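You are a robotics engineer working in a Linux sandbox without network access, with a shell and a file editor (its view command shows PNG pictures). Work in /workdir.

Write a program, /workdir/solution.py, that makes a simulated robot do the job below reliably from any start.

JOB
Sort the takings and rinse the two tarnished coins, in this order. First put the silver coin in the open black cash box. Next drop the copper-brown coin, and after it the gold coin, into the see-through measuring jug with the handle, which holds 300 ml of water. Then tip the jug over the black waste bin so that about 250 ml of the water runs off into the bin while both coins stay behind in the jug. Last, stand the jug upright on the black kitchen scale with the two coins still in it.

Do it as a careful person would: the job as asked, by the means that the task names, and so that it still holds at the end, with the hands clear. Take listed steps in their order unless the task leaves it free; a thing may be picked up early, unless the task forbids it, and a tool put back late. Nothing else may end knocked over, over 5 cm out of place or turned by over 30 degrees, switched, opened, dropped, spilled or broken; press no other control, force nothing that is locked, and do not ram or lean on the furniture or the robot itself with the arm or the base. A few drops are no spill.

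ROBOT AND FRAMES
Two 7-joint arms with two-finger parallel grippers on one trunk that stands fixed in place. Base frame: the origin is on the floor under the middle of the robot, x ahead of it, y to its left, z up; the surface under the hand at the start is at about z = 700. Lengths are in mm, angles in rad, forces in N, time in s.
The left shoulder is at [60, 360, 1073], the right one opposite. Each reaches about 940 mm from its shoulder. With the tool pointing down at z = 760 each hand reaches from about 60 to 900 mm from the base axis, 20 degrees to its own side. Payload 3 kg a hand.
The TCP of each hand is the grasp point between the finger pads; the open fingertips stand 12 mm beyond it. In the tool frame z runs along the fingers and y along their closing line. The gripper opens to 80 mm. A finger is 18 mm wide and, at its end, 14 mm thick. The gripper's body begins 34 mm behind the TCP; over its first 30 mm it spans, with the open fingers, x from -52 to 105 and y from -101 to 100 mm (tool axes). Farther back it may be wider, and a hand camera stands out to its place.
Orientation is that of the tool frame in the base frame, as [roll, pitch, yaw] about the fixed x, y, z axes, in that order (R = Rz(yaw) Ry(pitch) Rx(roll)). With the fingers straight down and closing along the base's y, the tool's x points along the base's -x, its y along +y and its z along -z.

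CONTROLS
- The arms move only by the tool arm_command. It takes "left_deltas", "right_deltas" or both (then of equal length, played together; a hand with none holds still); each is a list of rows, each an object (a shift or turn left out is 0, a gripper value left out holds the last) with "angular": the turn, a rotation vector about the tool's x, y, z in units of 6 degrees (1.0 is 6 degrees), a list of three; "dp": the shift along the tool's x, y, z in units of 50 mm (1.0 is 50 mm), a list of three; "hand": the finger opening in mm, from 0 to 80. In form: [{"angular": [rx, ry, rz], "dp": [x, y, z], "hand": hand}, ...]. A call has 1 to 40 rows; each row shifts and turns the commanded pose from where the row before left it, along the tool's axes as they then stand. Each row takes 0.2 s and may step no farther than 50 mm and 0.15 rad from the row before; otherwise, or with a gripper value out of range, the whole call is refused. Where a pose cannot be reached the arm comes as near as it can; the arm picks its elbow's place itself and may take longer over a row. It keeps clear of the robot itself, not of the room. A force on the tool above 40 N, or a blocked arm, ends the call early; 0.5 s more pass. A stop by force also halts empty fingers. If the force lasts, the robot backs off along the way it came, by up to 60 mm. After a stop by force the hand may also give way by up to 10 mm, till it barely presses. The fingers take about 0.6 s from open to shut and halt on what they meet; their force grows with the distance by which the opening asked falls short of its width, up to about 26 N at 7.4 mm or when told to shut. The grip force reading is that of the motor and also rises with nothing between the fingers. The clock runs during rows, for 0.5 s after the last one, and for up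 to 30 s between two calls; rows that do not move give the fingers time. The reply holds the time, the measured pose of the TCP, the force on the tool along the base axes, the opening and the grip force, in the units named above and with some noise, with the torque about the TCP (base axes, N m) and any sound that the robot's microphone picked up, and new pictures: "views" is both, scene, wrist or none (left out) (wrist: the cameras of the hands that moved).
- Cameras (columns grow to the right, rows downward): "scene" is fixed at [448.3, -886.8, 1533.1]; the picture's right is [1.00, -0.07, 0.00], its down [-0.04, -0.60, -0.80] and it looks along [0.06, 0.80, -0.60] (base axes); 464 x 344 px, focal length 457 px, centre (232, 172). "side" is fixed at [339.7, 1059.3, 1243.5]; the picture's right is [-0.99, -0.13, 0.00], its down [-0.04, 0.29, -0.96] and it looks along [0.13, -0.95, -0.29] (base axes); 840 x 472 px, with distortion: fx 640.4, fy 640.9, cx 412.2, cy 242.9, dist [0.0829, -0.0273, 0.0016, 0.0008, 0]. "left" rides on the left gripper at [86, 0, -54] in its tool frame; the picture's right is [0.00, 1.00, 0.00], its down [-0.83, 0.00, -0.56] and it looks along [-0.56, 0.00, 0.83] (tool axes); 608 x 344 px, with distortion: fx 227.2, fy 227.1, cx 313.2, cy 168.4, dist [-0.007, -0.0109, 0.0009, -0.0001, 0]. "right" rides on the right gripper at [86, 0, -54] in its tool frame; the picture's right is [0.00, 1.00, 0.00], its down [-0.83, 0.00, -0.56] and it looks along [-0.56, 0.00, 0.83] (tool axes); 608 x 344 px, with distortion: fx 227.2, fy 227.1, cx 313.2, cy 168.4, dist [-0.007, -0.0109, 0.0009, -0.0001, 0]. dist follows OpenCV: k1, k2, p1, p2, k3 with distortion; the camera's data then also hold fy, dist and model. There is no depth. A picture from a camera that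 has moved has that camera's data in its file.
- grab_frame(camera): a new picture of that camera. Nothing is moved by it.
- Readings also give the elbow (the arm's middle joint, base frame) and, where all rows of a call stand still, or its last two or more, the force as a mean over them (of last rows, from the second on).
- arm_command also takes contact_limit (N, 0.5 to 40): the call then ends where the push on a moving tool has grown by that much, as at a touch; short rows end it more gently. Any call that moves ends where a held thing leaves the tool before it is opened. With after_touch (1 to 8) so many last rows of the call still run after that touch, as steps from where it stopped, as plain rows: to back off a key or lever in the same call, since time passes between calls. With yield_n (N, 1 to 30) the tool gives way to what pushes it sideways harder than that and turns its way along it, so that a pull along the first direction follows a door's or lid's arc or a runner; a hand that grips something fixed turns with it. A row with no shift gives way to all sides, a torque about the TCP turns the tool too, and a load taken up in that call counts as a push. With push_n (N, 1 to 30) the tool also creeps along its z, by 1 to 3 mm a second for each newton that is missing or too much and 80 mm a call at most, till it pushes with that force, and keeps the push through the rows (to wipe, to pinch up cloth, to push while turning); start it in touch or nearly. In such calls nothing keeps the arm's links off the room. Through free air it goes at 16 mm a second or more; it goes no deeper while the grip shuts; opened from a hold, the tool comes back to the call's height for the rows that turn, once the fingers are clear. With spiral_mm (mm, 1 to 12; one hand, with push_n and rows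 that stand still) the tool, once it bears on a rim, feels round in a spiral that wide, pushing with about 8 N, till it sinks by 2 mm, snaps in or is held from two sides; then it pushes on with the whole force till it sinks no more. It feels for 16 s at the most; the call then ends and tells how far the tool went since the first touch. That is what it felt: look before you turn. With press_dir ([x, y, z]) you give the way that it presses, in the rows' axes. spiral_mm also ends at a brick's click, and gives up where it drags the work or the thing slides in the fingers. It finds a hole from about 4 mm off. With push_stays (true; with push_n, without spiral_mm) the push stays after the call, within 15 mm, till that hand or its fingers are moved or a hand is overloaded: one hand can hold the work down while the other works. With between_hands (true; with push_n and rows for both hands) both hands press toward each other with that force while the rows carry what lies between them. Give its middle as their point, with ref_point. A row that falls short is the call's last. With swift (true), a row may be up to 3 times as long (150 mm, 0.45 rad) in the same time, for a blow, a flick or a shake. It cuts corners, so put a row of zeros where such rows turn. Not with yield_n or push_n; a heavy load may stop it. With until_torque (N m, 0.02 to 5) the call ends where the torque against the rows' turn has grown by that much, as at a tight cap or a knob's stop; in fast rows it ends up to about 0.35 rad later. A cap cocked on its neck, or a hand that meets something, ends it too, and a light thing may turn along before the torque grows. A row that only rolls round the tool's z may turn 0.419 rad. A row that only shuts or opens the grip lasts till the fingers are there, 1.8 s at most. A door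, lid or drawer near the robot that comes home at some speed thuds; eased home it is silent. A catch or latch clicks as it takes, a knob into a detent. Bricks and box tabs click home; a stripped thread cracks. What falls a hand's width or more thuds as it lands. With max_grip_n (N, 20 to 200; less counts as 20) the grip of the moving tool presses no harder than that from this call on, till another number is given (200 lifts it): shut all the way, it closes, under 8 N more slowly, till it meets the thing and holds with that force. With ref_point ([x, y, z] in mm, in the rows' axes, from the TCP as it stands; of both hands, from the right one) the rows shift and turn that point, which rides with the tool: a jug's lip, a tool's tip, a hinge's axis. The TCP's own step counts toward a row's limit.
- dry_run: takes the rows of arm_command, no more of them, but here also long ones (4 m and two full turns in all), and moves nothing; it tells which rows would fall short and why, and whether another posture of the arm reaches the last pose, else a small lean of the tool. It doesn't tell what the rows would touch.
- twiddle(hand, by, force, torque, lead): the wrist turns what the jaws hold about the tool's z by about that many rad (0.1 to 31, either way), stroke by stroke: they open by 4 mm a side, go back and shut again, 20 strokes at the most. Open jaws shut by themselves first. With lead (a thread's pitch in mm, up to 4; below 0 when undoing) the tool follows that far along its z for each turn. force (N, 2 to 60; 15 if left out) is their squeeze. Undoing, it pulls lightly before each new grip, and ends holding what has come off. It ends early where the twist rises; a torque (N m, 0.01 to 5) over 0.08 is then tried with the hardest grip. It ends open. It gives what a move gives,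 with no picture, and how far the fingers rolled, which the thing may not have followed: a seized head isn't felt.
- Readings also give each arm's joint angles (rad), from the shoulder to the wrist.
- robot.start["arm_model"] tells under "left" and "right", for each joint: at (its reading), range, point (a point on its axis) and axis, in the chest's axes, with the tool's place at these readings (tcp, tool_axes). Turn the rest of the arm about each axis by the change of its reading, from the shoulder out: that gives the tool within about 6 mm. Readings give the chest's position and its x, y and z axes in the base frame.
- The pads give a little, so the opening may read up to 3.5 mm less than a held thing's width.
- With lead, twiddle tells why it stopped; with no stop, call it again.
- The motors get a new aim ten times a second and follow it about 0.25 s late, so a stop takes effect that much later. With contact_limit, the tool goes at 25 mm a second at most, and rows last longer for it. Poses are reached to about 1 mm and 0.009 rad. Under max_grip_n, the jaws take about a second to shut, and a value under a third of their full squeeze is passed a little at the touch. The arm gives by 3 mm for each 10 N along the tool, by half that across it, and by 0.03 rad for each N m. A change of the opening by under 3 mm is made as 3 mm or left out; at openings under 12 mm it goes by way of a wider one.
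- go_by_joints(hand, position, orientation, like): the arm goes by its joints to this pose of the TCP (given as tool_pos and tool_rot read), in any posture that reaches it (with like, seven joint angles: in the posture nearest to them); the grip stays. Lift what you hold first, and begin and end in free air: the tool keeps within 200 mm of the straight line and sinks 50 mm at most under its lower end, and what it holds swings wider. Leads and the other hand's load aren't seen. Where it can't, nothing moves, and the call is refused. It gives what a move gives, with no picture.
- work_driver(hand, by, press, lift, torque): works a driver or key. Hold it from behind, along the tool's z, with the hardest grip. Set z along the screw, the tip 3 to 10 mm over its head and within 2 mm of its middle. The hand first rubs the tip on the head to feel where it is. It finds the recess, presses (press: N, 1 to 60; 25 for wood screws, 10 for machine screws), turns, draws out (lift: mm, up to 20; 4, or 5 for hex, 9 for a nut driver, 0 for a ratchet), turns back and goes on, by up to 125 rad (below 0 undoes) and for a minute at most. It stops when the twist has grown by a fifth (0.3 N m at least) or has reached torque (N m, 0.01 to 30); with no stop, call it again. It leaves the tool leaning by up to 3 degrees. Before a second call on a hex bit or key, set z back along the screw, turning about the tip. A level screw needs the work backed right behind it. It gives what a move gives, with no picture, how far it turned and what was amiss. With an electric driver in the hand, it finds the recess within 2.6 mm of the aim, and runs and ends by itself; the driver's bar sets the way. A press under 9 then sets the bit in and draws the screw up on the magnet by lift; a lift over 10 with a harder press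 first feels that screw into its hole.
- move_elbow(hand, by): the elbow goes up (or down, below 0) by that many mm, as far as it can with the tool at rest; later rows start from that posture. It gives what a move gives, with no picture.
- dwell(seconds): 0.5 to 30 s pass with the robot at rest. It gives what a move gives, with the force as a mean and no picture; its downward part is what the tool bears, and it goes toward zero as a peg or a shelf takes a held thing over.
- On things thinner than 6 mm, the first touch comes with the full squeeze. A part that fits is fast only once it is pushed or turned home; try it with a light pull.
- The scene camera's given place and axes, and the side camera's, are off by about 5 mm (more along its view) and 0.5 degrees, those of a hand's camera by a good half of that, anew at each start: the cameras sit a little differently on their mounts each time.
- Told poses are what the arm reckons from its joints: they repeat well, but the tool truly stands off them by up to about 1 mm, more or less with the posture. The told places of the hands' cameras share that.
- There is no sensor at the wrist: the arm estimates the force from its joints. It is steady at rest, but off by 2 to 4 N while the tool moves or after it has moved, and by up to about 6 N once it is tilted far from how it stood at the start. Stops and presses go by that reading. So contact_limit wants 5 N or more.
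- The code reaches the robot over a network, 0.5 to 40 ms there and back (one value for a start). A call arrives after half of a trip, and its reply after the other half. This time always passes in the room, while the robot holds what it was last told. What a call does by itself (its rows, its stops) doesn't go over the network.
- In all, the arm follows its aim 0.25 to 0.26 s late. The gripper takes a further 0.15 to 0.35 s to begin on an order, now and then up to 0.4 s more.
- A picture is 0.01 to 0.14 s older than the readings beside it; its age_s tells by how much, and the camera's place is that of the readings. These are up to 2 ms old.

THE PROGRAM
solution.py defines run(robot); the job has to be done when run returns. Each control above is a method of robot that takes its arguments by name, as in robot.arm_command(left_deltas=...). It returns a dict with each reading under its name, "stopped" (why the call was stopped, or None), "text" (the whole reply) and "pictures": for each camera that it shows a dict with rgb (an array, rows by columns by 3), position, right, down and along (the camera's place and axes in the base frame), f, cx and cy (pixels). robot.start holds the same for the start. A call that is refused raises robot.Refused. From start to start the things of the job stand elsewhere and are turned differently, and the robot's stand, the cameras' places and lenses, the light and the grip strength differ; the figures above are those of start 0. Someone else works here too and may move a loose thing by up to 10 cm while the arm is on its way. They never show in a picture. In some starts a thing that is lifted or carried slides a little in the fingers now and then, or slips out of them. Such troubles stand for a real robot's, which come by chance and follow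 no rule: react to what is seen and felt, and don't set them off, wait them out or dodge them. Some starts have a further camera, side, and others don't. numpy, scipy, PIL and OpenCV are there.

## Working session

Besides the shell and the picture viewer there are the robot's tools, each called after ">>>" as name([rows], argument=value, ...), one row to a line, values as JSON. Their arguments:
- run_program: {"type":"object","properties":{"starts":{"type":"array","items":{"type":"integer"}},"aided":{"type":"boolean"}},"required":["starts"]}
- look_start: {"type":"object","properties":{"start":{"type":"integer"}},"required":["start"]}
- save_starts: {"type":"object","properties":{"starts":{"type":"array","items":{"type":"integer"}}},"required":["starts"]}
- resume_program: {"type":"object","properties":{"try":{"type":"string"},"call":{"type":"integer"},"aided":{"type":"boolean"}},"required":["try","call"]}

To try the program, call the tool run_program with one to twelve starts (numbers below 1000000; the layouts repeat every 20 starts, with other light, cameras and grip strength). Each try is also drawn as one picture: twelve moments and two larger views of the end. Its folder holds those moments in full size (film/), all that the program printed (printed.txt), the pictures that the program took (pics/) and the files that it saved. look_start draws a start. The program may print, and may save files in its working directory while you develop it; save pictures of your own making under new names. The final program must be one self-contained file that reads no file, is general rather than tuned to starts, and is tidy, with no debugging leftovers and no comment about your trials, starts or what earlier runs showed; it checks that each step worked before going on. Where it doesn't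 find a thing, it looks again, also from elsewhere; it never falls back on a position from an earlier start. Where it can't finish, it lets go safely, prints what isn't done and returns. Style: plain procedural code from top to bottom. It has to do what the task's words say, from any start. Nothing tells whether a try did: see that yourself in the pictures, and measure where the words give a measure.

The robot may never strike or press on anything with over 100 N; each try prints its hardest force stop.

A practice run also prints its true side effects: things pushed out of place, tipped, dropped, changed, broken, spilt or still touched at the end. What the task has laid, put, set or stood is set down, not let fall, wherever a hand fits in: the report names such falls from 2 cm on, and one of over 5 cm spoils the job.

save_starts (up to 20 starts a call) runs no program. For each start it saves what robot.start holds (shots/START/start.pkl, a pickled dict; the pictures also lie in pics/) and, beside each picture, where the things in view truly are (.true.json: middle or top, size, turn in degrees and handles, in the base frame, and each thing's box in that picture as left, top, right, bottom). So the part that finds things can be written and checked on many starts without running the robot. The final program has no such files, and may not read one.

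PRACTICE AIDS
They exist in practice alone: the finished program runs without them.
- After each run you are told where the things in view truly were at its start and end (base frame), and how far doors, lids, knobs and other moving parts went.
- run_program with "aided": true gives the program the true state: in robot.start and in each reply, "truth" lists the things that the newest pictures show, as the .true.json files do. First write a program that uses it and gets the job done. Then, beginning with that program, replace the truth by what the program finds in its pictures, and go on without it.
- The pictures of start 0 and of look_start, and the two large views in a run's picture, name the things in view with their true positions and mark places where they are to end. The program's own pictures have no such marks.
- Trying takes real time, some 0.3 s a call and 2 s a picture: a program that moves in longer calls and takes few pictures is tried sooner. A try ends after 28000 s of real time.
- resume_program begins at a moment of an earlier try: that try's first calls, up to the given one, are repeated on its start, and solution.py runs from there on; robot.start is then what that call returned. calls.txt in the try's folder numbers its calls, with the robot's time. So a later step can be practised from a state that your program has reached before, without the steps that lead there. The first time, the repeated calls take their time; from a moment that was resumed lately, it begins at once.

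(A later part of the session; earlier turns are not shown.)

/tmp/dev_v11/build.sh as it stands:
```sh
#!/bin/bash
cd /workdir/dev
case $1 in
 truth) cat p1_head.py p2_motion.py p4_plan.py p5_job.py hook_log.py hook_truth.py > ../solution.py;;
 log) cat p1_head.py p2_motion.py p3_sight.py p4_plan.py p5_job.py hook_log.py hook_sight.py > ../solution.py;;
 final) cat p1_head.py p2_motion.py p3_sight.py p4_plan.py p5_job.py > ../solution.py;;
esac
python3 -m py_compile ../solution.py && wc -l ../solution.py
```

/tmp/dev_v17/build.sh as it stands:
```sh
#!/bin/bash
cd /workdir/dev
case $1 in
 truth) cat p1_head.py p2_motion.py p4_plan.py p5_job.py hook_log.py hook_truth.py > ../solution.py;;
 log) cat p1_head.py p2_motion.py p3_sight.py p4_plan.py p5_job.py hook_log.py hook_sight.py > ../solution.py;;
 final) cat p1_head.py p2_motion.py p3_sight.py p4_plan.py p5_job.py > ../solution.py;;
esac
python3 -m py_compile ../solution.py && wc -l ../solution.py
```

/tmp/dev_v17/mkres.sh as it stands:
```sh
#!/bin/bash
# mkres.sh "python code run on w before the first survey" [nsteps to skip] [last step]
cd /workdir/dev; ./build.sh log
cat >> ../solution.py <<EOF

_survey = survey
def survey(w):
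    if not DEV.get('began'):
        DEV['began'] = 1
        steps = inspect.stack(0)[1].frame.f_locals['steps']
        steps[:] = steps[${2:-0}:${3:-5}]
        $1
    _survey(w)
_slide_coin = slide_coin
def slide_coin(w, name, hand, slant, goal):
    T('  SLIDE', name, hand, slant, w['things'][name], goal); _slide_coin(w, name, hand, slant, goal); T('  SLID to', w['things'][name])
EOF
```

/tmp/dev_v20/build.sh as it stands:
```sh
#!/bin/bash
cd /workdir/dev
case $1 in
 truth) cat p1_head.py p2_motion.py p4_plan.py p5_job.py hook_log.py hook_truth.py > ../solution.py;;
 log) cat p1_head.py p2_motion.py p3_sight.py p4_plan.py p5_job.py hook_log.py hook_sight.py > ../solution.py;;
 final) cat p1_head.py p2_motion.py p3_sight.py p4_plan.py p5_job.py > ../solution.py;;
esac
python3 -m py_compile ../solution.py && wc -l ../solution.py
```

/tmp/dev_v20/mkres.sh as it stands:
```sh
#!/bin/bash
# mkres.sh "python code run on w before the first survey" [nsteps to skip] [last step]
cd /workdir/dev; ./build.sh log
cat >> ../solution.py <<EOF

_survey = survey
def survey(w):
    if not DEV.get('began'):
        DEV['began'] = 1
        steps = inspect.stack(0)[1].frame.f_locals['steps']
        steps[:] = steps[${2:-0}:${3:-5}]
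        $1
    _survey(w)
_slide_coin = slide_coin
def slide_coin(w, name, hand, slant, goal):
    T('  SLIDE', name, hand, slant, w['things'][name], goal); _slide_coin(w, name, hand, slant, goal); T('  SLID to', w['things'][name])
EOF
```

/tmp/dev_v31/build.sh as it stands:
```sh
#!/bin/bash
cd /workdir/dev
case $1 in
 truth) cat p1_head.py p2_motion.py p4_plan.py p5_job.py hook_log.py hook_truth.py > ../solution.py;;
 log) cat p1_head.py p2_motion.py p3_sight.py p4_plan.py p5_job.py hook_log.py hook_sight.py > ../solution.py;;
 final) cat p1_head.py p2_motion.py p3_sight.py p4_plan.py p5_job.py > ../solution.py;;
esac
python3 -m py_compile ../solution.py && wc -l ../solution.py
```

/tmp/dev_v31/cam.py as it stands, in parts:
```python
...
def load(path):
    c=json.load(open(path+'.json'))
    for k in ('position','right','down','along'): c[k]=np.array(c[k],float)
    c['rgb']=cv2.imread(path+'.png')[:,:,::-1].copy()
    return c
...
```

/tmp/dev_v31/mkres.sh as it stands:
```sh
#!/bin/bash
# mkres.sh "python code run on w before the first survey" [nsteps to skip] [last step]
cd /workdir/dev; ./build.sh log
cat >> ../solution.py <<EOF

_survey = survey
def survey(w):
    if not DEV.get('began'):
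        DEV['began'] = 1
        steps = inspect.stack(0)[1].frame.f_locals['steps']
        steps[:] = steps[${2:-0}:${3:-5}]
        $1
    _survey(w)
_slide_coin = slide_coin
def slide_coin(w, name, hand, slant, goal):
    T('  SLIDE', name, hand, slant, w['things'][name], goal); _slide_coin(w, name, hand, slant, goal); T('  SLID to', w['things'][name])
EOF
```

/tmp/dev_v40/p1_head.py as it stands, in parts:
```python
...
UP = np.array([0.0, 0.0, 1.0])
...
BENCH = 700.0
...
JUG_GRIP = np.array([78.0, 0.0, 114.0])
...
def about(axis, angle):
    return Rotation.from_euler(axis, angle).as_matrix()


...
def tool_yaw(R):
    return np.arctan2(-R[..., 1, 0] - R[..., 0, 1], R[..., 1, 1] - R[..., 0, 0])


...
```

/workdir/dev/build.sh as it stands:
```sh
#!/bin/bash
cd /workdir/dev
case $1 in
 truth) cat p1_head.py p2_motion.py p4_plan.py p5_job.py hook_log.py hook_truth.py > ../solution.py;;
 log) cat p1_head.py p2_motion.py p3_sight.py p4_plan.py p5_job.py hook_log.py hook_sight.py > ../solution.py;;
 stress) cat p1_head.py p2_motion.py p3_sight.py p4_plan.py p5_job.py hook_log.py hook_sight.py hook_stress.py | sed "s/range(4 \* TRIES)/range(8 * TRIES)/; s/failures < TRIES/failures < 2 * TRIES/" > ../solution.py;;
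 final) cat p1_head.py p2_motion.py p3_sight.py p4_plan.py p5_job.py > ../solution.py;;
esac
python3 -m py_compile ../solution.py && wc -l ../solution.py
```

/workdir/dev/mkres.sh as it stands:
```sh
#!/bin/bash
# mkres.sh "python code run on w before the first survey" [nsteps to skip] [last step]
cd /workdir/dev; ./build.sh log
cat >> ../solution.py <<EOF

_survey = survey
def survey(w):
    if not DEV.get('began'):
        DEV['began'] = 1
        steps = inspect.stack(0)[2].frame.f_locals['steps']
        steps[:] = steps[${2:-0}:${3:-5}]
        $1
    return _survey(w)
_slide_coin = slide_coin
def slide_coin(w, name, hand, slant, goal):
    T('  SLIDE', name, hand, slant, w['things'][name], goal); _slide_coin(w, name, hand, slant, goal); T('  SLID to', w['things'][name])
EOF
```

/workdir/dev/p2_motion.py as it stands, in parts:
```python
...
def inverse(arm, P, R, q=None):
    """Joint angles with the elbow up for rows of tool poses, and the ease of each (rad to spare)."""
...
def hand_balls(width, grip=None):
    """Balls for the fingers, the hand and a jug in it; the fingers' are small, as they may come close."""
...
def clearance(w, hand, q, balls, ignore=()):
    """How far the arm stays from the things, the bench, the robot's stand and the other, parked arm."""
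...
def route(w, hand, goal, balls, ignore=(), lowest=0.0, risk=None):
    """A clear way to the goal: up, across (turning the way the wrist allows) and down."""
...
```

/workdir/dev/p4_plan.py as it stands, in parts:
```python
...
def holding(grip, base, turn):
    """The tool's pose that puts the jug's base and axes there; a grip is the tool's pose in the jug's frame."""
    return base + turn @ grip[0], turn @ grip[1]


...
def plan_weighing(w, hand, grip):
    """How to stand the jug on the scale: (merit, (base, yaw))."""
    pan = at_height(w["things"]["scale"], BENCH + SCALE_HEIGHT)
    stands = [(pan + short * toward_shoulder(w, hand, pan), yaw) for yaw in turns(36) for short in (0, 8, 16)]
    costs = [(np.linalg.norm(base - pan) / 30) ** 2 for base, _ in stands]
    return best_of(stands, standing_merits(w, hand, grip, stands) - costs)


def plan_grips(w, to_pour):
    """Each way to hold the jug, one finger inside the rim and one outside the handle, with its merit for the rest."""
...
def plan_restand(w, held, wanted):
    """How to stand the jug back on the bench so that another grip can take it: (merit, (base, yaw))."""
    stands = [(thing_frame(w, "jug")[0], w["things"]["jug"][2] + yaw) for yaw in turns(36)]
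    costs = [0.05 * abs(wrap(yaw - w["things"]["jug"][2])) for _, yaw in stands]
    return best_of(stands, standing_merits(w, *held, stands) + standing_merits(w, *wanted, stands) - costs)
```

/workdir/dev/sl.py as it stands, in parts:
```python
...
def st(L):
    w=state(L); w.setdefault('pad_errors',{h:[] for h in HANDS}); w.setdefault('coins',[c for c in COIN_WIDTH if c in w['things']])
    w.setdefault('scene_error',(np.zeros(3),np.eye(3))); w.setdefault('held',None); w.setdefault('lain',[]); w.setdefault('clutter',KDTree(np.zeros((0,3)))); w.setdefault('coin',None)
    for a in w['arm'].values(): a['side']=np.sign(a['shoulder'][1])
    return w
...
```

View /workdir/runs/040_start143/film.png

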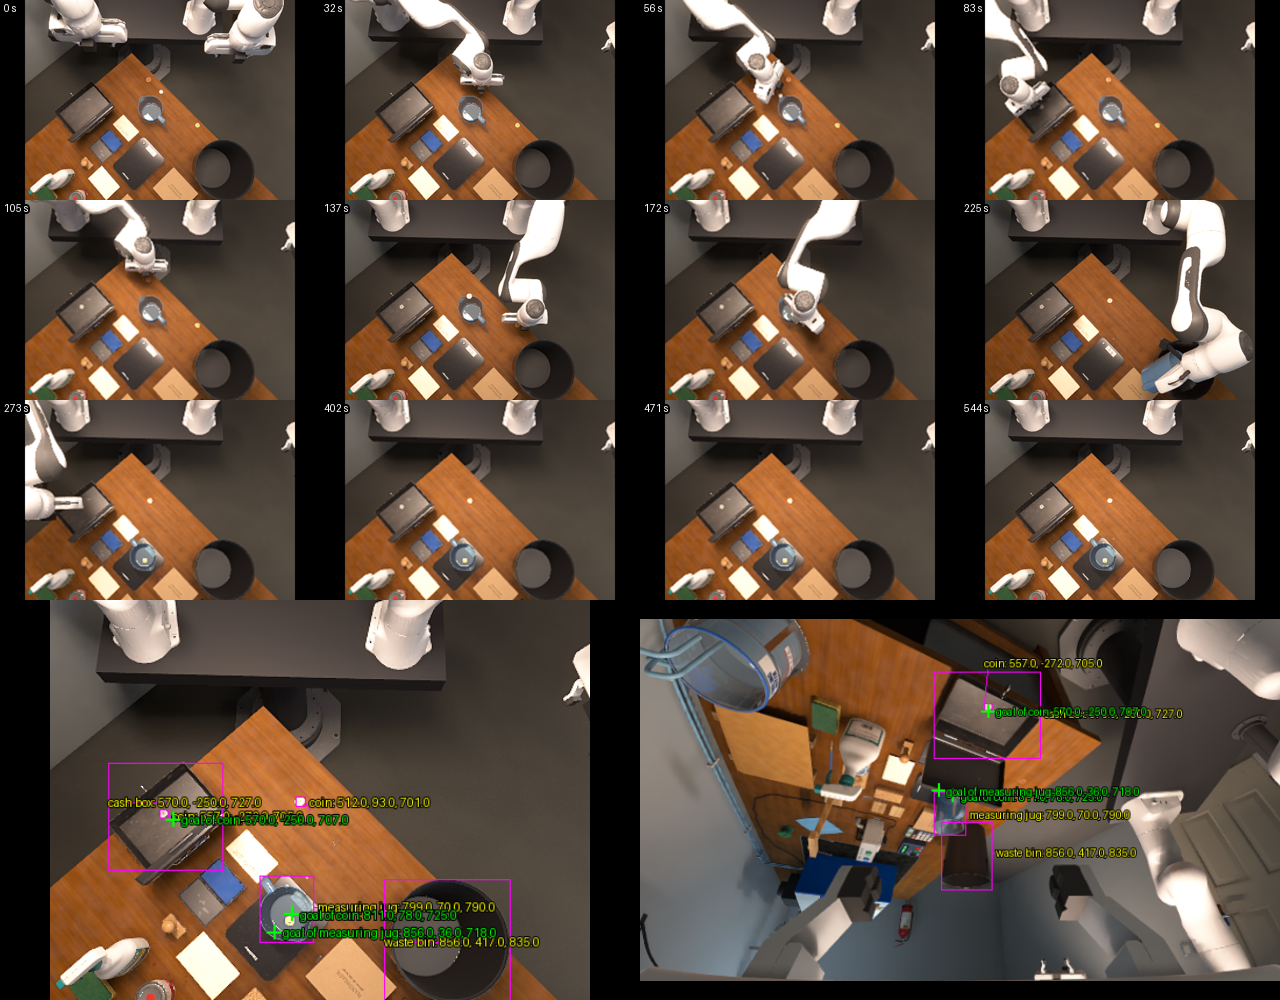

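```bash
cd /workdir/dev; ./mkres.sh "w['coins'][:] = []; w['things'].update(box=np.array([570.,-250,np.radians(-46)]), bin=np.array([856.,417,0]), scale=np.array([854.,37,np.radians(-135)]), jug=np.array([840.,45,np.radians(-140)])); w['pad_errors']" 4 5; cat tr.py
```

```text
1705 ../solution.py
import sys,re,glob
run,pat,n=sys.argv[1],sys.argv[2],int(sys.argv[3]); k=int(sys.argv[4]) if len(sys.argv)>4 else 0
L=open(f'/workdir/runs/{run}/trace.txt').read().split('\n'); i=[j for j,l in enumerate(L) if re.search(pat,l)][k]; c=0
for l in L[i:]:
    if re.match(r'\d+ ',l):
        if not re.search('stopped|set_opening<pick|slide_coin<slide|topple',l) or 'travel' in l and 'stopped' not in l: continue
        l=re.sub(r' q \[.*?\]','',l); l=re.sub(r'stopped in row (\d+) \(\w+ hand\): ','STOP\\1 ',l)[:190]
    elif re.search(r'check \w+ [\d.]+ \w+ e[\d.]+ y-?\d+$',l): continue
    print(l[:190]); c+=1
    if c>=n: break
```

>>> resume_program(try="040_start143", call=171, aided=true)

```text
start 143: the program ran to its end; ended at 326 s after 39 calls; force stops 0; side effects: none; picture: runs/045_start143/film.png
truly, at the start (base frame, mm): coin middle [461.0, 153.0, 701.0], turned -164.0 degrees; cash box middle [570.0, -250.0, 726.0], turned -46.0 degrees; coin middle [392.0, 81.0, 701.0], turned 65.0 degrees; measuring jug middle [594.0, 114.0, 772.0], turned 46.0 degrees; coin middle [640.0, 350.0, 701.0], turned -135.0 degrees; waste bin middle [856.0, 417.0, 835.0], turned -135.0 degrees; kitchen scale pan top [854.0, 37.0, 718.0], turned -135.0 degrees
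truly, at the end (base frame, mm): coin middle [557.0, -272.0, 705.0], turned -174.0 degrees; cash box middle [570.0, -250.0, 727.0], turned -46.0 degrees; coin middle [512.0, 93.0, 701.0], turned 52.0 degrees; measuring jug middle [842.0, 48.0, 790.0], turned 157.0 degrees; coin middle [868.0, 27.0, 723.0], turned 34.0 degrees; waste bin middle [856.0, 417.0, 835.0], turned -135.0 degrees; kitchen scale pan top [856.0, 36.0, 718.0], turned -134.0 degrees
truly, parts that move: cash box lid turns from 0 (shut) to 105 (open) degrees: 105 at the start, 105 to 105 on the way, 105 at the end; glass cleaner trigger turns from 0 (shut) to 20 (open) degrees: -0 at the start, -0 to -0 on the way, -0 at the end; kitchen scale tare button slides from 0 (shut) to 2 (open) mm: -0 at the start, -0 to -0 on the way, -0 at the end; cupboard door turns from 0 (shut) to 110 (open) degrees: 0 at the start, 0 to 0 on the way, 0 at the end; cash box key turns from 0 (shut) to 90 (open) degrees: 0 at the start, 0 to 0 on the way, 0 at the end; mailer lid turns from 0 (shut) to 125 (open) degrees: -0 at the start, -0 to -0 on the way, -0 at the end; equals key slides from 0 (shut) to 2 (open) mm: -0 at the start, -0 to -0 on the way, -0 at the end; three key slides from 0 (shut) to 2 (open) mm: -0 at the start, -0 to -0 on the way, -0 at the end
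Done: the jug onto the scale
```

```bash
cd /workdir/dev; python3 tr.py 045_start143 SURVEY 30; ./build.sh log
```

```text
  SURVEY missing [] ['box e5.4 y0', 'bin e5.3 y0', 'scale e4.1 y-0', 'jug e1.9 y-0'] {'box': [575.03, -251.92, -0.8], 'bin': [860.98, 418.77, 0.0], 'scale': [860.11, 36.15, 3.94], 'jug': [81
   TRUTH jug moved [811.  79.] -> [810.  75.] [799.0, 66.0, 795.0] -141.0 4
   TRUTH gold moved [828.  80.] -> [825.  75.] [825.0, 75.0, 726.0] 96.0 4
  grip [-1.1  0.   2.6] centre [800.  69. 833.] yaw -144 tilt 0.5 true ([799.0, 67.0, 829.0], -141.0, 3)
   TRUTH jug moved [810.  76.] -> [859.  39.] [846.0, 44.0, 843.0] 158.0 3
   TRUTH gold moved [826.  76.] -> [869.  26.] [869.0, 26.0, 773.0] 35.0 3
  grip [-1.8  0.   4.4] centre [847.  45. 849.] yaw 151 tilt 1.2 true ([846.0, 44.0, 842.0], 158.0, 3)
   TRUTH jug moved [859.  39.] -> [854.  42.] [841.0, 48.0, 798.0] 157.0 2
   TRUTH gold moved [868.  26.] -> [865.  29.] [865.0, 29.0, 730.0] 34.0 2
   TRUTH gold moved [865.  29.] -> [868.  28.] [868.0, 28.0, 724.0] 34.0 1
33 314.8 move<<genexpr><touch_down<stand_jug left 29 [790.0, 80.3, 841.8] [3.101, -0.002, 1.042] F [-1.3, -0.9, -3.0] w 46.7 STOP12 the force on the tool changed by as much as was asked; the
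34 316.3 move<<genexpr><touch_down<stand_jug left 21 [789.3, 79.9, 841.2] [3.1, -0.002, 1.044] F [-1.3, 1.3, -1.7] w 46.7 STOP5 the force on the tool changed by as much as was asked; the com

1705 ../solution.py
```

>>> run_program(starts=[137,141,143,17,57], aided=true)

```text
start 137: the program ran to its end; ended at 220 s after 148 calls; force stops 0; side effects: water jug is still touched; picture: runs/046_start137/film.png
truly, at the start (base frame, mm): coin middle [515.0, 161.0, 701.0], turned 92.0 degrees; cash box middle [541.0, -167.0, 726.0], turned -54.0 degrees; coin middle [416.0, 36.0, 701.0], turned 104.0 degrees; measuring jug middle [609.0, 100.0, 772.0], turned 61.0 degrees; coin middle [675.0, 315.0, 701.0], turned -135.0 degrees; waste bin middle [891.0, 382.0, 835.0], turned -135.0 degrees; kitchen scale pan top [890.0, 2.0, 718.0], turned -135.0 degrees
truly, at the end (base frame, mm): coin middle [524.0, -178.0, 705.0], turned -157.0 degrees; cash box middle [541.0, -167.0, 727.0], turned -54.0 degrees; coin middle [657.0, 402.0, 1003.0], turned 7.0 degrees; measuring jug middle [702.0, 421.0, 1070.0], turned 30.0 degrees; waste bin middle [891.0, 382.0, 835.0], turned -135.0 degrees; kitchen scale pan top [890.0, 2.0, 718.0], turned -135.0 degrees
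truly, parts that move: cash box lid turns from 0 (shut) to 105 (open) degrees: 105 at the start, 105 to 105 on the way, 105 at the end; kitchen scale tare button slides from 0 (shut) to 2 (open) mm: -0 at the start, -0 to -0 on the way, -0 at the end; cash box key turns from 0 (shut) to 90 (open) degrees: 0 at the start, 0 to 0 on the way, 0 at the end; cupboard door turns from 0 (shut) to 110 (open) degrees: 0 at the start, 0 to 0 on the way, 0 at the end; mailer lid turns from 0 (shut) to 125 (open) degrees: -0 at the start, -0 to -0 on the way, -0 at the end; equals key slides from 0 (shut) to 2 (open) mm: -0 at the start, -0 to -0 on the way, -0 at the end; plus key slides from 0 (shut) to 2 (open) mm: -0 at the start, -0 to -0 on the way, -0 at the end; minus key slides from 0 (shut) to 2 (open) mm: -0 at the start, -0 to -0 on the way, -0 at the end
Done: the silver coin into the cash box
Done: the copper coin into the jug
Done: the gold coin into the jug
Done: pouring the water off
Held up: there is no clear way for the jug.
Held up: there is no clear way for the jug.
Held up: there is no clear way for the jug.
Held up: there is no clear way for the jug.
Not done: the jug onto the scale
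The hands are not clear: there is no clear way for the jug.

start 141: the program ran to its end; ended at 213 s after 136 calls; force stops 0; side effects: none; picture: runs/046_start141/film.png
truly, at the start (base frame, mm): coin middle [401.0, 26.0, 701.0], turned -22.0 degrees; cash box middle [540.0, -311.0, 726.0], turned -35.0 degrees; coin middle [322.0, -39.0, 701.0], turned -135.0 degrees; measuring jug middle [522.0, -9.0, 772.0], turned 48.0 degrees; coin middle [605.0, 244.0, 701.0], turned -135.0 degrees; waste bin middle [820.0, 311.0, 835.0], turned -135.0 degrees; kitchen scale pan top [819.0, -69.0, 718.0], turned -135.0 degrees; cash box lid middle [616.0, -205.0, 834.0], turned to 105.0 degrees (shut 0.0, open 105.0)
truly, at the end (base frame, mm): coin middle [540.0, -316.0, 705.0], turned 20.0 degrees; cash box middle [540.0, -311.0, 727.0], turned -35.0 degrees; coin middle [840.0, -97.0, 723.0], turned -112.0 degrees; measuring jug middle [806.0, -65.0, 790.0], turned 150.0 degrees; coin middle [852.0, -76.0, 723.0], turned 13.0 degrees; waste bin middle [820.0, 311.0, 835.0], turned -135.0 degrees; kitchen scale pan top [819.0, -69.0, 718.0], turned -135.0 degrees
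truly, parts that move: cash box lid turns from 0 (shut) to 105 (open) degrees: 105 at the start, 105 to 105 on the way, 105 at the end; glass cleaner trigger turns from 0 (shut) to 20 (open) degrees: -0 at the start, -0 to -0 on the way, -0 at the end; kitchen scale tare button slides from 0 (shut) to 2 (open) mm: -0 at the start, -0 to -0 on the way, -0 at the end; cash box key turns from 0 (shut) to 90 (open) degrees: 0 at the start, 0 to 0 on the way, 0 at the end; cupboard door turns from 0 (shut) to 110 (open) degrees: 0 at the start, 0 to 0 on the way, 0 at the end; mailer lid turns from 0 (shut) to 125 (open) degrees: -0 at the start, -0 to -0 on the way, -0 at the end; equals key slides from 0 (shut) to 2 (open) mm: -0 at the start, -0 to -0 on the way, -0 at the end; plus key slides from 0 (shut) to 2 (open) mm: -0 at the start, -0 to -0 on the way, -0 at the end
Done: the silver coin into the cash box
Done: the copper coin into the jug
Done: the gold coin into the jug
Done: pouring the water off
Done: the jug onto the scale

start 143: the program ran to its end; ended at 210 s after 140 calls; force stops 0; side effects: none; picture: runs/046_start143/film.png
truly, at the start (base frame, mm): coin middle [461.0, 153.0, 701.0], turned -164.0 degrees; cash box middle [570.0, -250.0, 726.0], turned -46.0 degrees; coin middle [392.0, 81.0, 701.0], turned 65.0 degrees; measuring jug middle [594.0, 114.0, 772.0], turned 46.0 degrees; coin middle [640.0, 350.0, 701.0], turned -135.0 degrees; waste bin middle [856.0, 417.0, 835.0], turned -135.0 degrees; kitchen scale pan top [854.0, 37.0, 718.0], turned -135.0 degrees
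truly, at the end (base frame, mm): coin middle [563.0, -265.0, 705.0], turned -127.0 degrees; cash box middle [570.0, -250.0, 727.0], turned -46.0 degrees; coin middle [863.0, 5.0, 723.0], turned 135.0 degrees; measuring jug middle [843.0, 48.0, 790.0], turned 124.0 degrees; coin middle [882.0, 21.0, 723.0], turned -11.0 degrees; waste bin middle [856.0, 417.0, 835.0], turned -135.0 degrees; kitchen scale pan top [854.0, 37.0, 718.0], turned -135.0 degrees
truly, parts that move: cash box lid turns from 0 (shut) to 105 (open) degrees: 105 at the start, 105 to 105 on the way, 105 at the end; glass cleaner trigger turns from 0 (shut) to 20 (open) degrees: -0 at the start, -0 to -0 on the way, -0 at the end; kitchen scale tare button slides from 0 (shut) to 2 (open) mm: -0 at the start, -0 to -0 on the way, -0 at the end; cupboard door turns from 0 (shut) to 110 (open) degrees: 0 at the start, 0 to 0 on the way, 0 at the end; cash box key turns from 0 (shut) to 90 (open) degrees: 0 at the start, 0 to 0 on the way, 0 at the end; mailer lid turns from 0 (shut) to 125 (open) degrees: -0 at the start, -0 to -0 on the way, -0 at the end; equals key slides from 0 (shut) to 2 (open) mm: -0 at the start, -0 to -0 on the way, -0 at the end; three key slides from 0 (shut) to 2 (open) mm: -0 at the start, -0 to -0 on the way, -0 at the end
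Done: the silver coin into the cash box
Done: the copper coin into the jug
Done: the gold coin into the jug
Done: pouring the water off
Done: the jug onto the scale

start 17: the program ran to its end; ended at 298 s after 191 calls; force stops 0; side effects: none; picture: runs/046_start17/film.png
truly, at the start (base frame, mm): coin middle [515.0, 161.0, 701.0], turned 92.0 degrees; cash box middle [541.0, -168.0, 726.0], turned -54.0 degrees; coin middle [416.0, 36.0, 701.0], turned 104.0 degrees; measuring jug middle [609.0, 100.0, 772.0], turned 61.0 degrees; coin middle [675.0, 315.0, 701.0], turned -135.0 degrees; waste bin middle [891.0, 382.0, 835.0], turned -135.0 degrees; kitchen scale pan top [890.0, 1.0, 718.0], turned -135.0 degrees
truly, at the end (base frame, mm): coin middle [525.0, -180.0, 705.0], turned 136.0 degrees; cash box middle [541.0, -168.0, 727.0], turned -54.0 degrees; coin middle [908.0, -16.0, 723.0], turned 129.0 degrees; measuring jug middle [867.0, 10.0, 790.0], turned 151.0 degrees; coin middle [909.0, -17.0, 725.0], turned 125.0 degrees; waste bin middle [891.0, 382.0, 835.0], turned -135.0 degrees; kitchen scale pan top [890.0, 1.0, 718.0], turned -135.0 degrees
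truly, parts that move: cash box lid turns from 0 (shut) to 105 (open) degrees: 105 at the start, 105 to 105 on the way, 105 at the end; kitchen scale tare button slides from 0 (shut) to 2 (open) mm: -0 at the start, -0 to -0 on the way, -0 at the end; cash box key turns from 0 (shut) to 90 (open) degrees: 0 at the start, 0 to 0 on the way, 0 at the end; cupboard door turns from 0 (shut) to 110 (open) degrees: 0 at the start, 0 to 0 on the way, 0 at the end; mailer lid turns from 0 (shut) to 125 (open) degrees: -0 at the start, -0 to -0 on the way, -0 at the end; equals key slides from 0 (shut) to 2 (open) mm: -0 at the start, -0 to -0 on the way, -0 at the end; three key slides from 0 (shut) to 2 (open) mm: -0 at the start, -0 to -0 on the way, -0 at the end; point key slides from 0 (shut) to 2 (open) mm: -0 at the start, -0 to -0 on the way, -0 at the end
Done: the silver coin into the cash box
Done: the copper coin into the jug
Done: the gold coin into the jug
Done: pouring the water off
Held up: there is no clear way for the jug.
Done: the jug onto the scale

start 57: the program ran to its end; ended at 276 s after 185 calls; force stops 0; side effects: none; picture: runs/046_start57/film.png
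truly, at the start (base frame, mm): coin middle [515.0, 161.0, 701.0], turned 92.0 degrees; cash box middle [541.0, -168.0, 726.0], turned -54.0 degrees; coin middle [416.0, 36.0, 701.0], turned 104.0 degrees; measuring jug middle [609.0, 100.0, 772.0], turned 61.0 degrees; coin middle [675.0, 315.0, 701.0], turned -135.0 degrees; waste bin middle [891.0, 382.0, 835.0], turned -135.0 degrees; kitchen scale pan top [890.0, 1.0, 718.0], turned -135.0 degrees; cash box lid middle [646.0, -91.0, 834.0], turned to 105.0 degrees (shut 0.0, open 105.0)
truly, at the end (base frame, mm): coin middle [501.0, -108.0, 705.0], turned -156.0 degrees; cash box middle [541.0, -168.0, 727.0], turned -54.0 degrees; coin middle [898.0, -19.0, 723.0], turned 148.0 degrees; measuring jug middle [863.0, 12.0, 790.0], turned 157.0 degrees; coin middle [911.0, 2.0, 723.0], turned 43.0 degrees; waste bin middle [891.0, 382.0, 835.0], turned -135.0 degrees; kitchen scale pan top [890.0, 1.0, 718.0], turned -135.0 degrees
truly, parts that move: cash box lid turns from 0 (shut) to 105 (open) degrees: 105 at the start, 105 to 105 on the way, 105 at the end; kitchen scale tare button slides from 0 (shut) to 2 (open) mm: -0 at the start, -0 to -0 on the way, -0 at the end; cash box key turns from 0 (shut) to 90 (open) degrees: 0 at the start, 0 to 0 on the way, 0 at the end; cupboard door turns from 0 (shut) to 110 (open) degrees: 0 at the start, 0 to 0 on the way, 0 at the end; mailer lid turns from 0 (shut) to 125 (open) degrees: -0 at the start, -0 to -0 on the way, -0 at the end; minus key slides from 0 (shut) to 2 (open) mm: -0 at the start, -0 to -0 on the way, -0 at the end; point key slides from 0 (shut) to 2 (open) mm: -0 at the start, -0 to -0 on the way, -0 at the end; times key slides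 from 0 (shut) to 2 (open) mm: -0 at the start, -0 to -0 on the way, -0 at the end
Done: the silver coin into the cash box
Done: the copper coin into the jug
Done: the gold coin into the jug
Done: pouring the water off
Done: the jug onto the scale
```

```bash
cd /workdir/runs/046_start137; grep -n -E "PINCH|SURVEY|arrived|grip|SLIDE" trace.txt | cut -c1-330; tail -22 trace.txt | cut -c1-260; echo; cd ../046_start17;  grep -n -E "PINCH|SURVEY|arrived|grip|SLIDE" trace.txt | cut -c1-200; cat /workdir/dev/sl.py
```

```text
7:  SURVEY missing [] ['bin e0.5 y0', 'jug e0.7 y0', 'scale e0.7 y-0', 'box e1.3 y0', 'silver e1.8 y0', 'gold e2.0 y0', 'copper e0.0 y0'] {'bin': [890.51, 381.86, 0.0], 'jug': [602.05, 88.27, 1.07], 'scale': [889.34, 2.24, -2.36], 'box': [541.32, -165.76, -0.94], 'silver': [516.5, 162.0, 0.0], 'gold': [677.0, 315.0, 0.0], 'coppe
8:  PINCH silver [516. 162.   0.] -0.72 left [4.97 0.1 ]
34:  arrived silver released True -> True calls 1 [524.0, -178.0, 705.0] 
35:  PINCH copper [416.  36.   0.] 0.0 right [0. 0.]
59:  arrived copper released True -> True calls 1 [598.0, 97.0, 705.0] 
60:  PINCH gold [677. 315.   0.] 0.0 left [0. 0.]
72:  PINCH gold [646. 268.   0.] -0.21 left [3.8 0. ]
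78:  PINCH gold [637. 253.   0.] -0.52 left [4.06 0.  ]
102:  arrived gold released True -> True calls 1 [607.0, 80.0, 706.0] 
114:  grip [-1.3 -0.  -1.3] centre [610.  98. 819.] yaw 62 tilt 0.4 true ([610.0, 99.0, 817.0], 62.0, 1)
118:  grip [-1.8 -0.   0.3] centre [ 702.  423. 1070.] yaw 30 tilt 0.2 true ([702.0, 422.0, 1068.0], 30.0, 2)
129:  grip [-2.2 -0.  -0.6] centre [ 912.  440. 1097.] yaw 30 tilt 46.1 true ([913.0, 440.0, 1095.0], 30.0, 47)
135:  grip [-2.4 -0.  -0.6] centre [ 922.  437. 1090.] yaw 31 tilt 63.1 true ([922.0, 437.0, 1089.0], 31.0, 63)
139:  grip [-1.9 -0.  -0.1] centre [ 914.  433. 1081.] yaw 30 tilt 72.4 true ([915.0, 433.0, 1080.0], 29.0, 72)
142:  grip [-1.9 -0.  -0.2] centre [ 907.  429. 1078.] yaw 31 tilt 77.6 true ([908.0, 429.0, 1077.0], 29.0, 77)
  check bin 0.0 bin e0.5 y0
  grip [-2.2 -0.  -0.6] centre [ 912.  440. 1097.] yaw 30 tilt 46.1 true ([913.0, 440.0, 1095.0], 30.0, 47)
   TRUTH copper moved [924. 453.] -> [951. 461.] [951.0, 461.0, 1015.0] -14.0 62
   TRUTH jug moved [901. 433.] -> [909. 430.] [921.0, 437.0, 1088.0] 29.0 62
136 200.8 move<reach<tip_jug<pour_off left 20 [913.9, 432.8, 1163.7] [2.08, -0.002, 2.092] F [0.3, -3.1, -4.0] w 47.9 q [0.48, 0.77, -0.79, 1.33, -0.13, 0.26, -0.82]  
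137 201.5 move<reach<tip_jug<pour_off left 1 [915.0, 434.0, 1162.5] [2.08, -0.002, 2.092] F [-0.5, -3.5, -4.4] w 47.9 q [0.47, 0.78, -0.79, 1.32, -0.13, 0.26, -0.82]  
138 202.2 move<reach<tip_jug<pour_off left 1 [914.1, 433.1, 1163.6] [2.073, 0.005, 2.101] F [-0.6, -2.9, -4.0] w 47.9 q [0.48, 0.78, -0.8, 1.33, -0.13, 0.26, -0.8]  
  grip [-2.4 -0.  -0.6] centre [ 922.  437. 1090.] yaw 31 tilt 63.1 true ([922.0, 437.0, 1089.0], 31.0, 63)
   TRUTH jug moved [910. 430.] -> [900. 425.] [913.0, 432.0, 1081.0] 28.0 71
140 205.5 move<reach<tip_jug<pour_off left 12 [896.0, 422.3, 1154.2] [1.927, -0.005, 2.095] F [-0.5, -1.9, -3.5] w 47.9 q [0.68, 0.86, -1.06, 1.5, -0.17, 0.04, -0.62]  
141 206.2 move<reach<tip_jug<pour_off left 1 [896.3, 422.4, 1152.8] [1.915, 0.0, 2.093] F [0.4, -1.8, -3.2] w 47.9 q [0.68, 0.87, -1.07, 1.51, -0.17, 0.02, -0.6]  
  grip [-1.9 -0.  -0.1] centre [ 914.  433. 1081.] yaw 30 tilt 72.4 true ([915.0, 433.0, 1080.0], 29.0, 72)
   TRUTH jug moved [903. 426.] -> [896. 422.] [908.0, 429.0, 1077.0] 29.0 77
143 208.5 move<reach<tip_jug<pour_off left 8 [883.5, 415.3, 1147.2] [1.821, 0.002, 2.095] F [-0.3, -3.5, -3.0] w 47.9 q [0.8, 0.99, -1.24, 1.6, -0.12, -0.1, -0.5]  
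  grip [-1.9 -0.  -0.2] centre [ 907.  429. 1078.] yaw 31 tilt 77.6 true ([908.0, 429.0, 1077.0], 29.0, 77)
   TRUTH copper moved [953. 462.] -> [942. 456.] [942.0, 456.0, 1014.0] -5.0 50
   TRUTH jug moved [896. 422.] -> [915. 433.] [927.0, 440.0, 1094.0] 30.0 50
146 216.2 move<reach<tip_jug<pour_off left 11 [933.6, 444.3, 1168.9] [2.297, -0.002, 2.094] F [-0.4, -1.7, -3.5] w 47.9 q [0.24, 0.84, -0.54, 0.97, -0.01, 0.65, -1.02]  
   TRUTH copper moved [942. 456.] -> [657. 402.] [657.0, 402.0, 1005.0] 6.0 2
   TRUTH jug moved [915. 433.] -> [689. 414.] [701.0, 421.0, 1072.0] 30.0 2
147 219.3 move<reach<tip_jug<pour_off left 13 [755.8, 452.9, 1114.1] [-3.109, 0.002, 2.091] F [-0.5, -0.6, -2.3] w 47.9 q [0.1, 0.54, -0.34, 1.22, 0.18, 1.44, -1.27]  
148 220.0 move<reach<tip_jug<pour_off left 1 [755.9, 453.7, 1112.1] [-3.103, 0.003, 2.1] F [-0.8, -0.4, -3.0] w 47.9 q [0.1, 0.54, -0.34, 1.22, 0.19, 1.44, -1.27]  

7:  SURVEY missing [] ['bin e5.6 y0', 'jug e2.6 y-0', 'scale e2.7 y-0', 'box e1.0 y1', 'silver e6.3 y0', 'gold e7.6 y0', 'copper e4.2 y0'] {'bin': [896.09, 384.44, 0.0], 'jug': [603.79, 89.63, 1.06], 
8:  PINCH silver [512. 166.   0.] -0.37 right [6.15 0.1 ]
32:  arrived silver released True -> True calls 1 [525.0, -180.0, 705.0] 
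33:  PINCH copper [413.  39.   0.] 0.0 right [0. 0.]
44:  PINCH copper [376.  -4.   0.] -0.28 left [3.01 0.  ]
53:  PINCH copper [346. -36.   0.] -0.45 left [0.13 0.  ]
74:  arrived copper released True -> True calls 1 [595.0, 96.0, 705.0] 
75:  PINCH gold [674. 322.   0.] 0.0 left [0. 0.]
98:  arrived gold released True -> True calls 1 [618.0, 89.0, 706.0] 
113:  grip [-1.2 -0.  -1.2] centre [608. 100. 820.] yaw 62 tilt 0.9 true ([608.0, 100.0, 817.0], 61.0, 1)
118:  grip [-1.1 -0.   0.1] centre [ 709.  424. 1070.] yaw 30 tilt 0.4 true ([710.0, 425.0, 1068.0], 29.0, 1)
126:  grip [-1.1 -0.   0.2] centre [ 918.  443. 1095.] yaw 30 tilt 46.4 true ([919.0, 444.0, 1095.0], 28.0, 47)
131:  grip [-1.4  0.  -0.4] centre [ 927.  439. 1091.] yaw 29 tilt 62.5 true ([928.0, 440.0, 1090.0], 27.0, 62)
134:  grip [-1.   0.   0.5] centre [ 918.  435. 1082.] yaw 31 tilt 71.1 true ([919.0, 435.0, 1082.0], 27.0, 72)
138:  grip [-1.6  0.   0.7] centre [ 913.  431. 1078.] yaw 30 tilt 77.3 true ([915.0, 432.0, 1078.0], 25.0, 78)
157:  grip [-1.1 -0.  -0.7] centre [606.  98. 817.] yaw 62 tilt 0.8 true ([607.0, 98.0, 816.0], 61.0, 1)
171:  SURVEY missing [] ['bin e1.3 y0', 'jug e1.6 y0', 'scale e2.5 y-0', 'box e2.3 y0'] {'bin': [890.16, 383.0, 0.0], 'jug': [599.75, 84.77, 1.07], 'scale': [887.74, 1.97, -2.36], 'box': [539.4, -166.
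184:  grip [-0.7 -0.  -3.3] centre [607.  96. 821.] yaw 60 tilt 0.2 true ([607.0, 95.0, 819.0], 61.0, 0)
189:  grip [-1.6  0.  -2.3] centre [867.  13. 850.] yaw 150 tilt 0.3 true ([868.0, 13.0, 849.0], 151.0, 0)
import sys,time,glob,os; sys.path.insert(0,'/workdir/dev')
from lk import *
from mont import mont
for f in ('p1_head.py','p2_motion.py','p3_sight.py','p4_plan.py','p5_job.py'): exec(compile(open('/workdir/dev/'+f).read(),f,'exec'))
RUNS=sorted(p.split('/')[-2] for p in glob.glob('/workdir/runs/*/looks.pkl'))
NEW=[r for r in RUNS if r>='011']
def st(L):
    w=state(L); w.setdefault('pad_errors',{h:[] for h in HANDS}); w.setdefault('coins',[c for c in COIN_WIDTH if c in w['things']])
    w.setdefault('scene_error',(np.zeros(3),np.eye(3))); w.setdefault('held',None); w.setdefault('lain',[]); w.setdefault('clutter',KDTree(np.zeros((0,3)))); w.setdefault('coin',None)
    for a in w['arm'].values(): a['side']=np.sign(a['shoulder'][1])
    return w
def views(L,only=None,w=None):
    w=w or st(L)
    return [make_view(w,c,p) for c,p in pics(L).items() if c!='side' and (only is None or c in only)]
def draw(v,items,s=1,gamma=0.8,mask=True):
    im=np.clip((v['rgb'][:,:,::-1]/255)**gamma*255,0,255)
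    if mask: im=im*(0.6+0.4*v['free'][...,None])
    im=cv2.resize(np.uint8(im),None,fx=s,fy=s,interpolation=cv2.INTER_CUBIC)
    for parts,frame,col in items:
        vv=dict(v,free=np.ones_like(v['free']))
        _,px,n=outline(vv,parts,frame,4)
        for p,q in zip(px,n):
            cv2.circle(im,np.int32(np.round((p+0.5)*s-0.5)),1 if s>1.5 else 0,col,-1)
    return im
def crop(v,im,X,half,s):
    c=np.int32(project(v,np.array(X,float))[0]*s); h=int(half*s)
    im=cv2.copyMakeBorder(im,h,h,h,h,cv2.BORDER_CONSTANT); c=np.clip(c,0,np.array(im.shape[1::-1])-2*h)
    return im[c[1]:c[1]+2*h,c[0]:c[0]+2*h]
np.set_printoptions(precision=2,suppress=True,linewidth=200)
```

View /workdir/runs/046_start137/film.png

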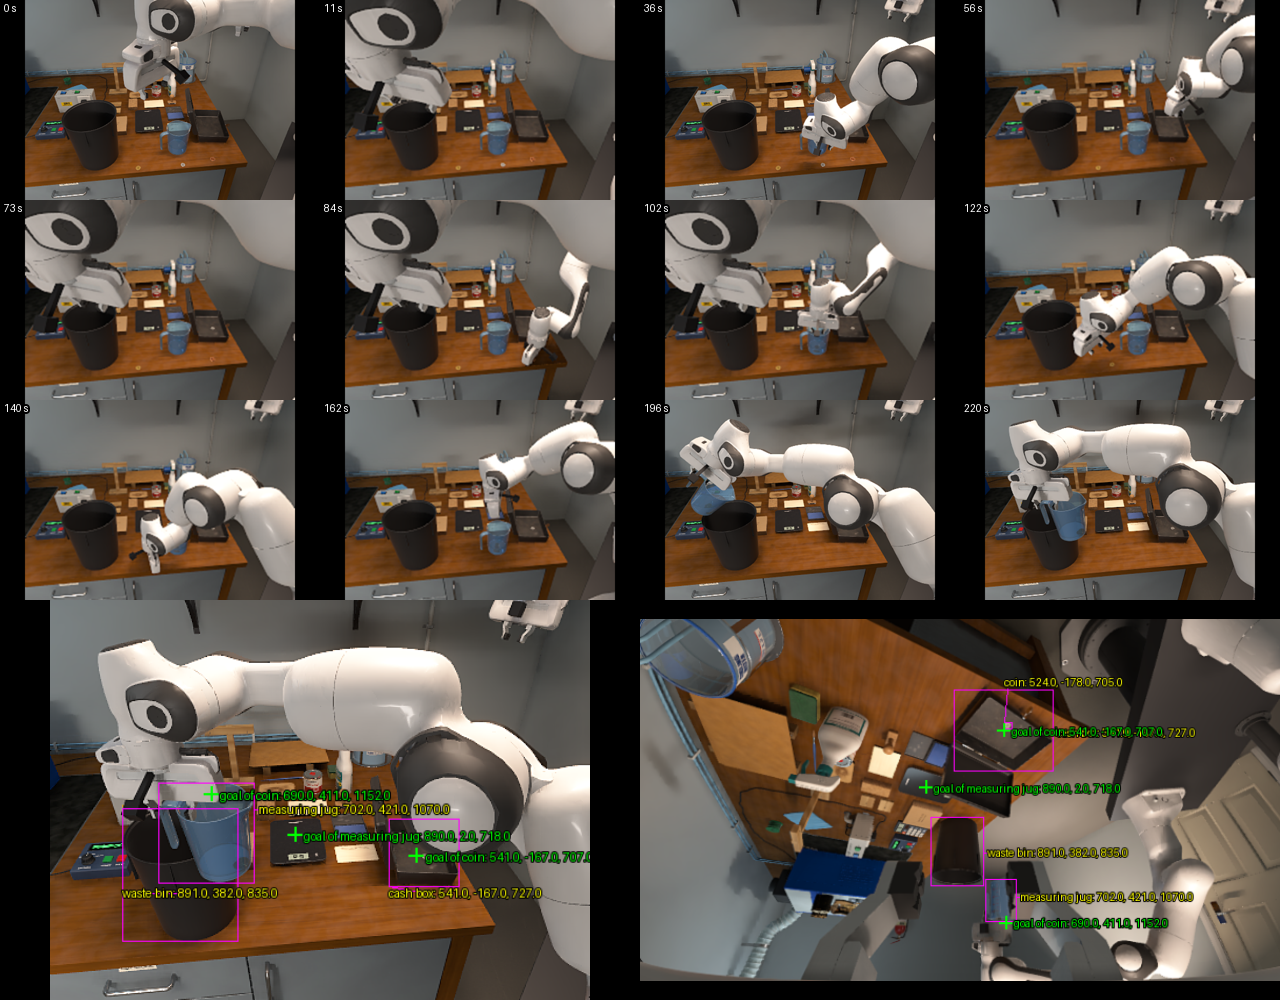

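```bash
cd /workdir/dev; cat lk.py; cat > n1.py <<'EOF'
from sl import *
Ls=load('046_start137')
L=Ls[-1]; w=st(L)
w['now'].update({'left_tool_pos':[755.9, 453.7, 1112.1],'left_tool_rot':[-3.103, 0.003, 2.1],'left_joint angles':[0.1, 0.54, -0.34, 1.22, 0.19, 1.44, -1.27]})
print(w['things'], w['held'])
hand,grip=w['held']
v,(base,yaw)=plan_weighing(w,*w['held']); print(v,base,np.degrees(yaw))
_rp=rate_paths
def rate_paths(w,hand,paths,balls,ignore=(),q=None):
    r=_rp(w,hand,paths,balls,ignore,q)
    if q is not None:
        print('paths',len(paths),'ease max',r[1].max(),'gap max',r[2].max(),'start gap',clearance(w,hand,q[:1],balls,ignore))
        for i in np.argsort(-np.minimum(r[1]*100,r[2]))[:3]:
            qq=q[:1]
            print('path',i,r[1][i],r[2][i])
            for p,R in paths[i]:
                qq,e=inverse(w['arm'][hand],p[None],R[None],qq); print('  ',p,'%.2f'%tool_yaw(R),qq[0],e,clearance(w,hand,qq,balls,ignore))
            break
    return r
for b,y in ((base+60*UP,yaw),):
    print(route(w,hand,holding(grip,b,about('z',y)),hand_balls(50,grip),('jug',),BENCH+JUG_GRIP[2]+100) is not None)
p=plan_grips(w,False)
b,y=plan_restand(w,w['held'],p[0][1:])[1]; print(b,y)
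print(route(w,hand,holding(grip,b+45*UP,about('z',y)),hand_balls(50,grip),('jug',),BENCH+JUG_GRIP[2]+100) is not None)
b,y=plan_restand(w,w['held'],w['held'])[1]; print(b,y)
print(route(w,hand,holding(grip,b+45*UP,about('z',y)),hand_balls(50,grip),('jug',),BENCH+JUG_GRIP[2]+100) is not None)
EOF
python3 n1.py
```

```text
import pickle,cv2,numpy as np,glob,sys
def looks(run):
    out=[]
    with open(f'/workdir/runs/{run}/looks.pkl','rb') as f:
        while True:
            try: out.append(pickle.load(f))
            except EOFError: break
    return out
def pics(L):
    return {c:dict(p,rgb=cv2.imdecode(p['rgb'],1)) for c,p in L['pictures'].items()}
def state(L):
    import copy
    w=copy.deepcopy(L['state']); w['now']=dict(L['now']); w['robot']=None; return wTraceback (most recent call last):
  File "/workdir/dev/n1.py", line 2, in <module>
    Ls=load('046_start137')
       ^^^^
NameError: name 'load' is not defined. Did you mean: 'float'?
```

```bash
cd /workdir/dev; sed -i "s/Ls=load(/Ls=looks(/" n1.py; python3 n1.py
```

```text
{'bin': array([890.51, 381.86,   0.  ]), 'jug': array([602.23,  84.14,   1.08]), 'scale': array([889.34,   2.24,  -2.36]), 'box': array([ 541.32, -165.76,   -0.94])} ('left', (array([ 76.1 ,  -0.  , 113.91]), array([[-0.  ,  1.  , -0.04],
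       [ 1.  ,  0.  ,  0.  ],
       [-0.  , -0.04, -1.  ]])))
-0.9270203051605943 [874.65   8.57 718.  ] 160.0
True
[602.23  84.14 700.  ] 1.4309170578780652
False
[602.23  84.14 700.  ] 1.0818512074791993
False
```

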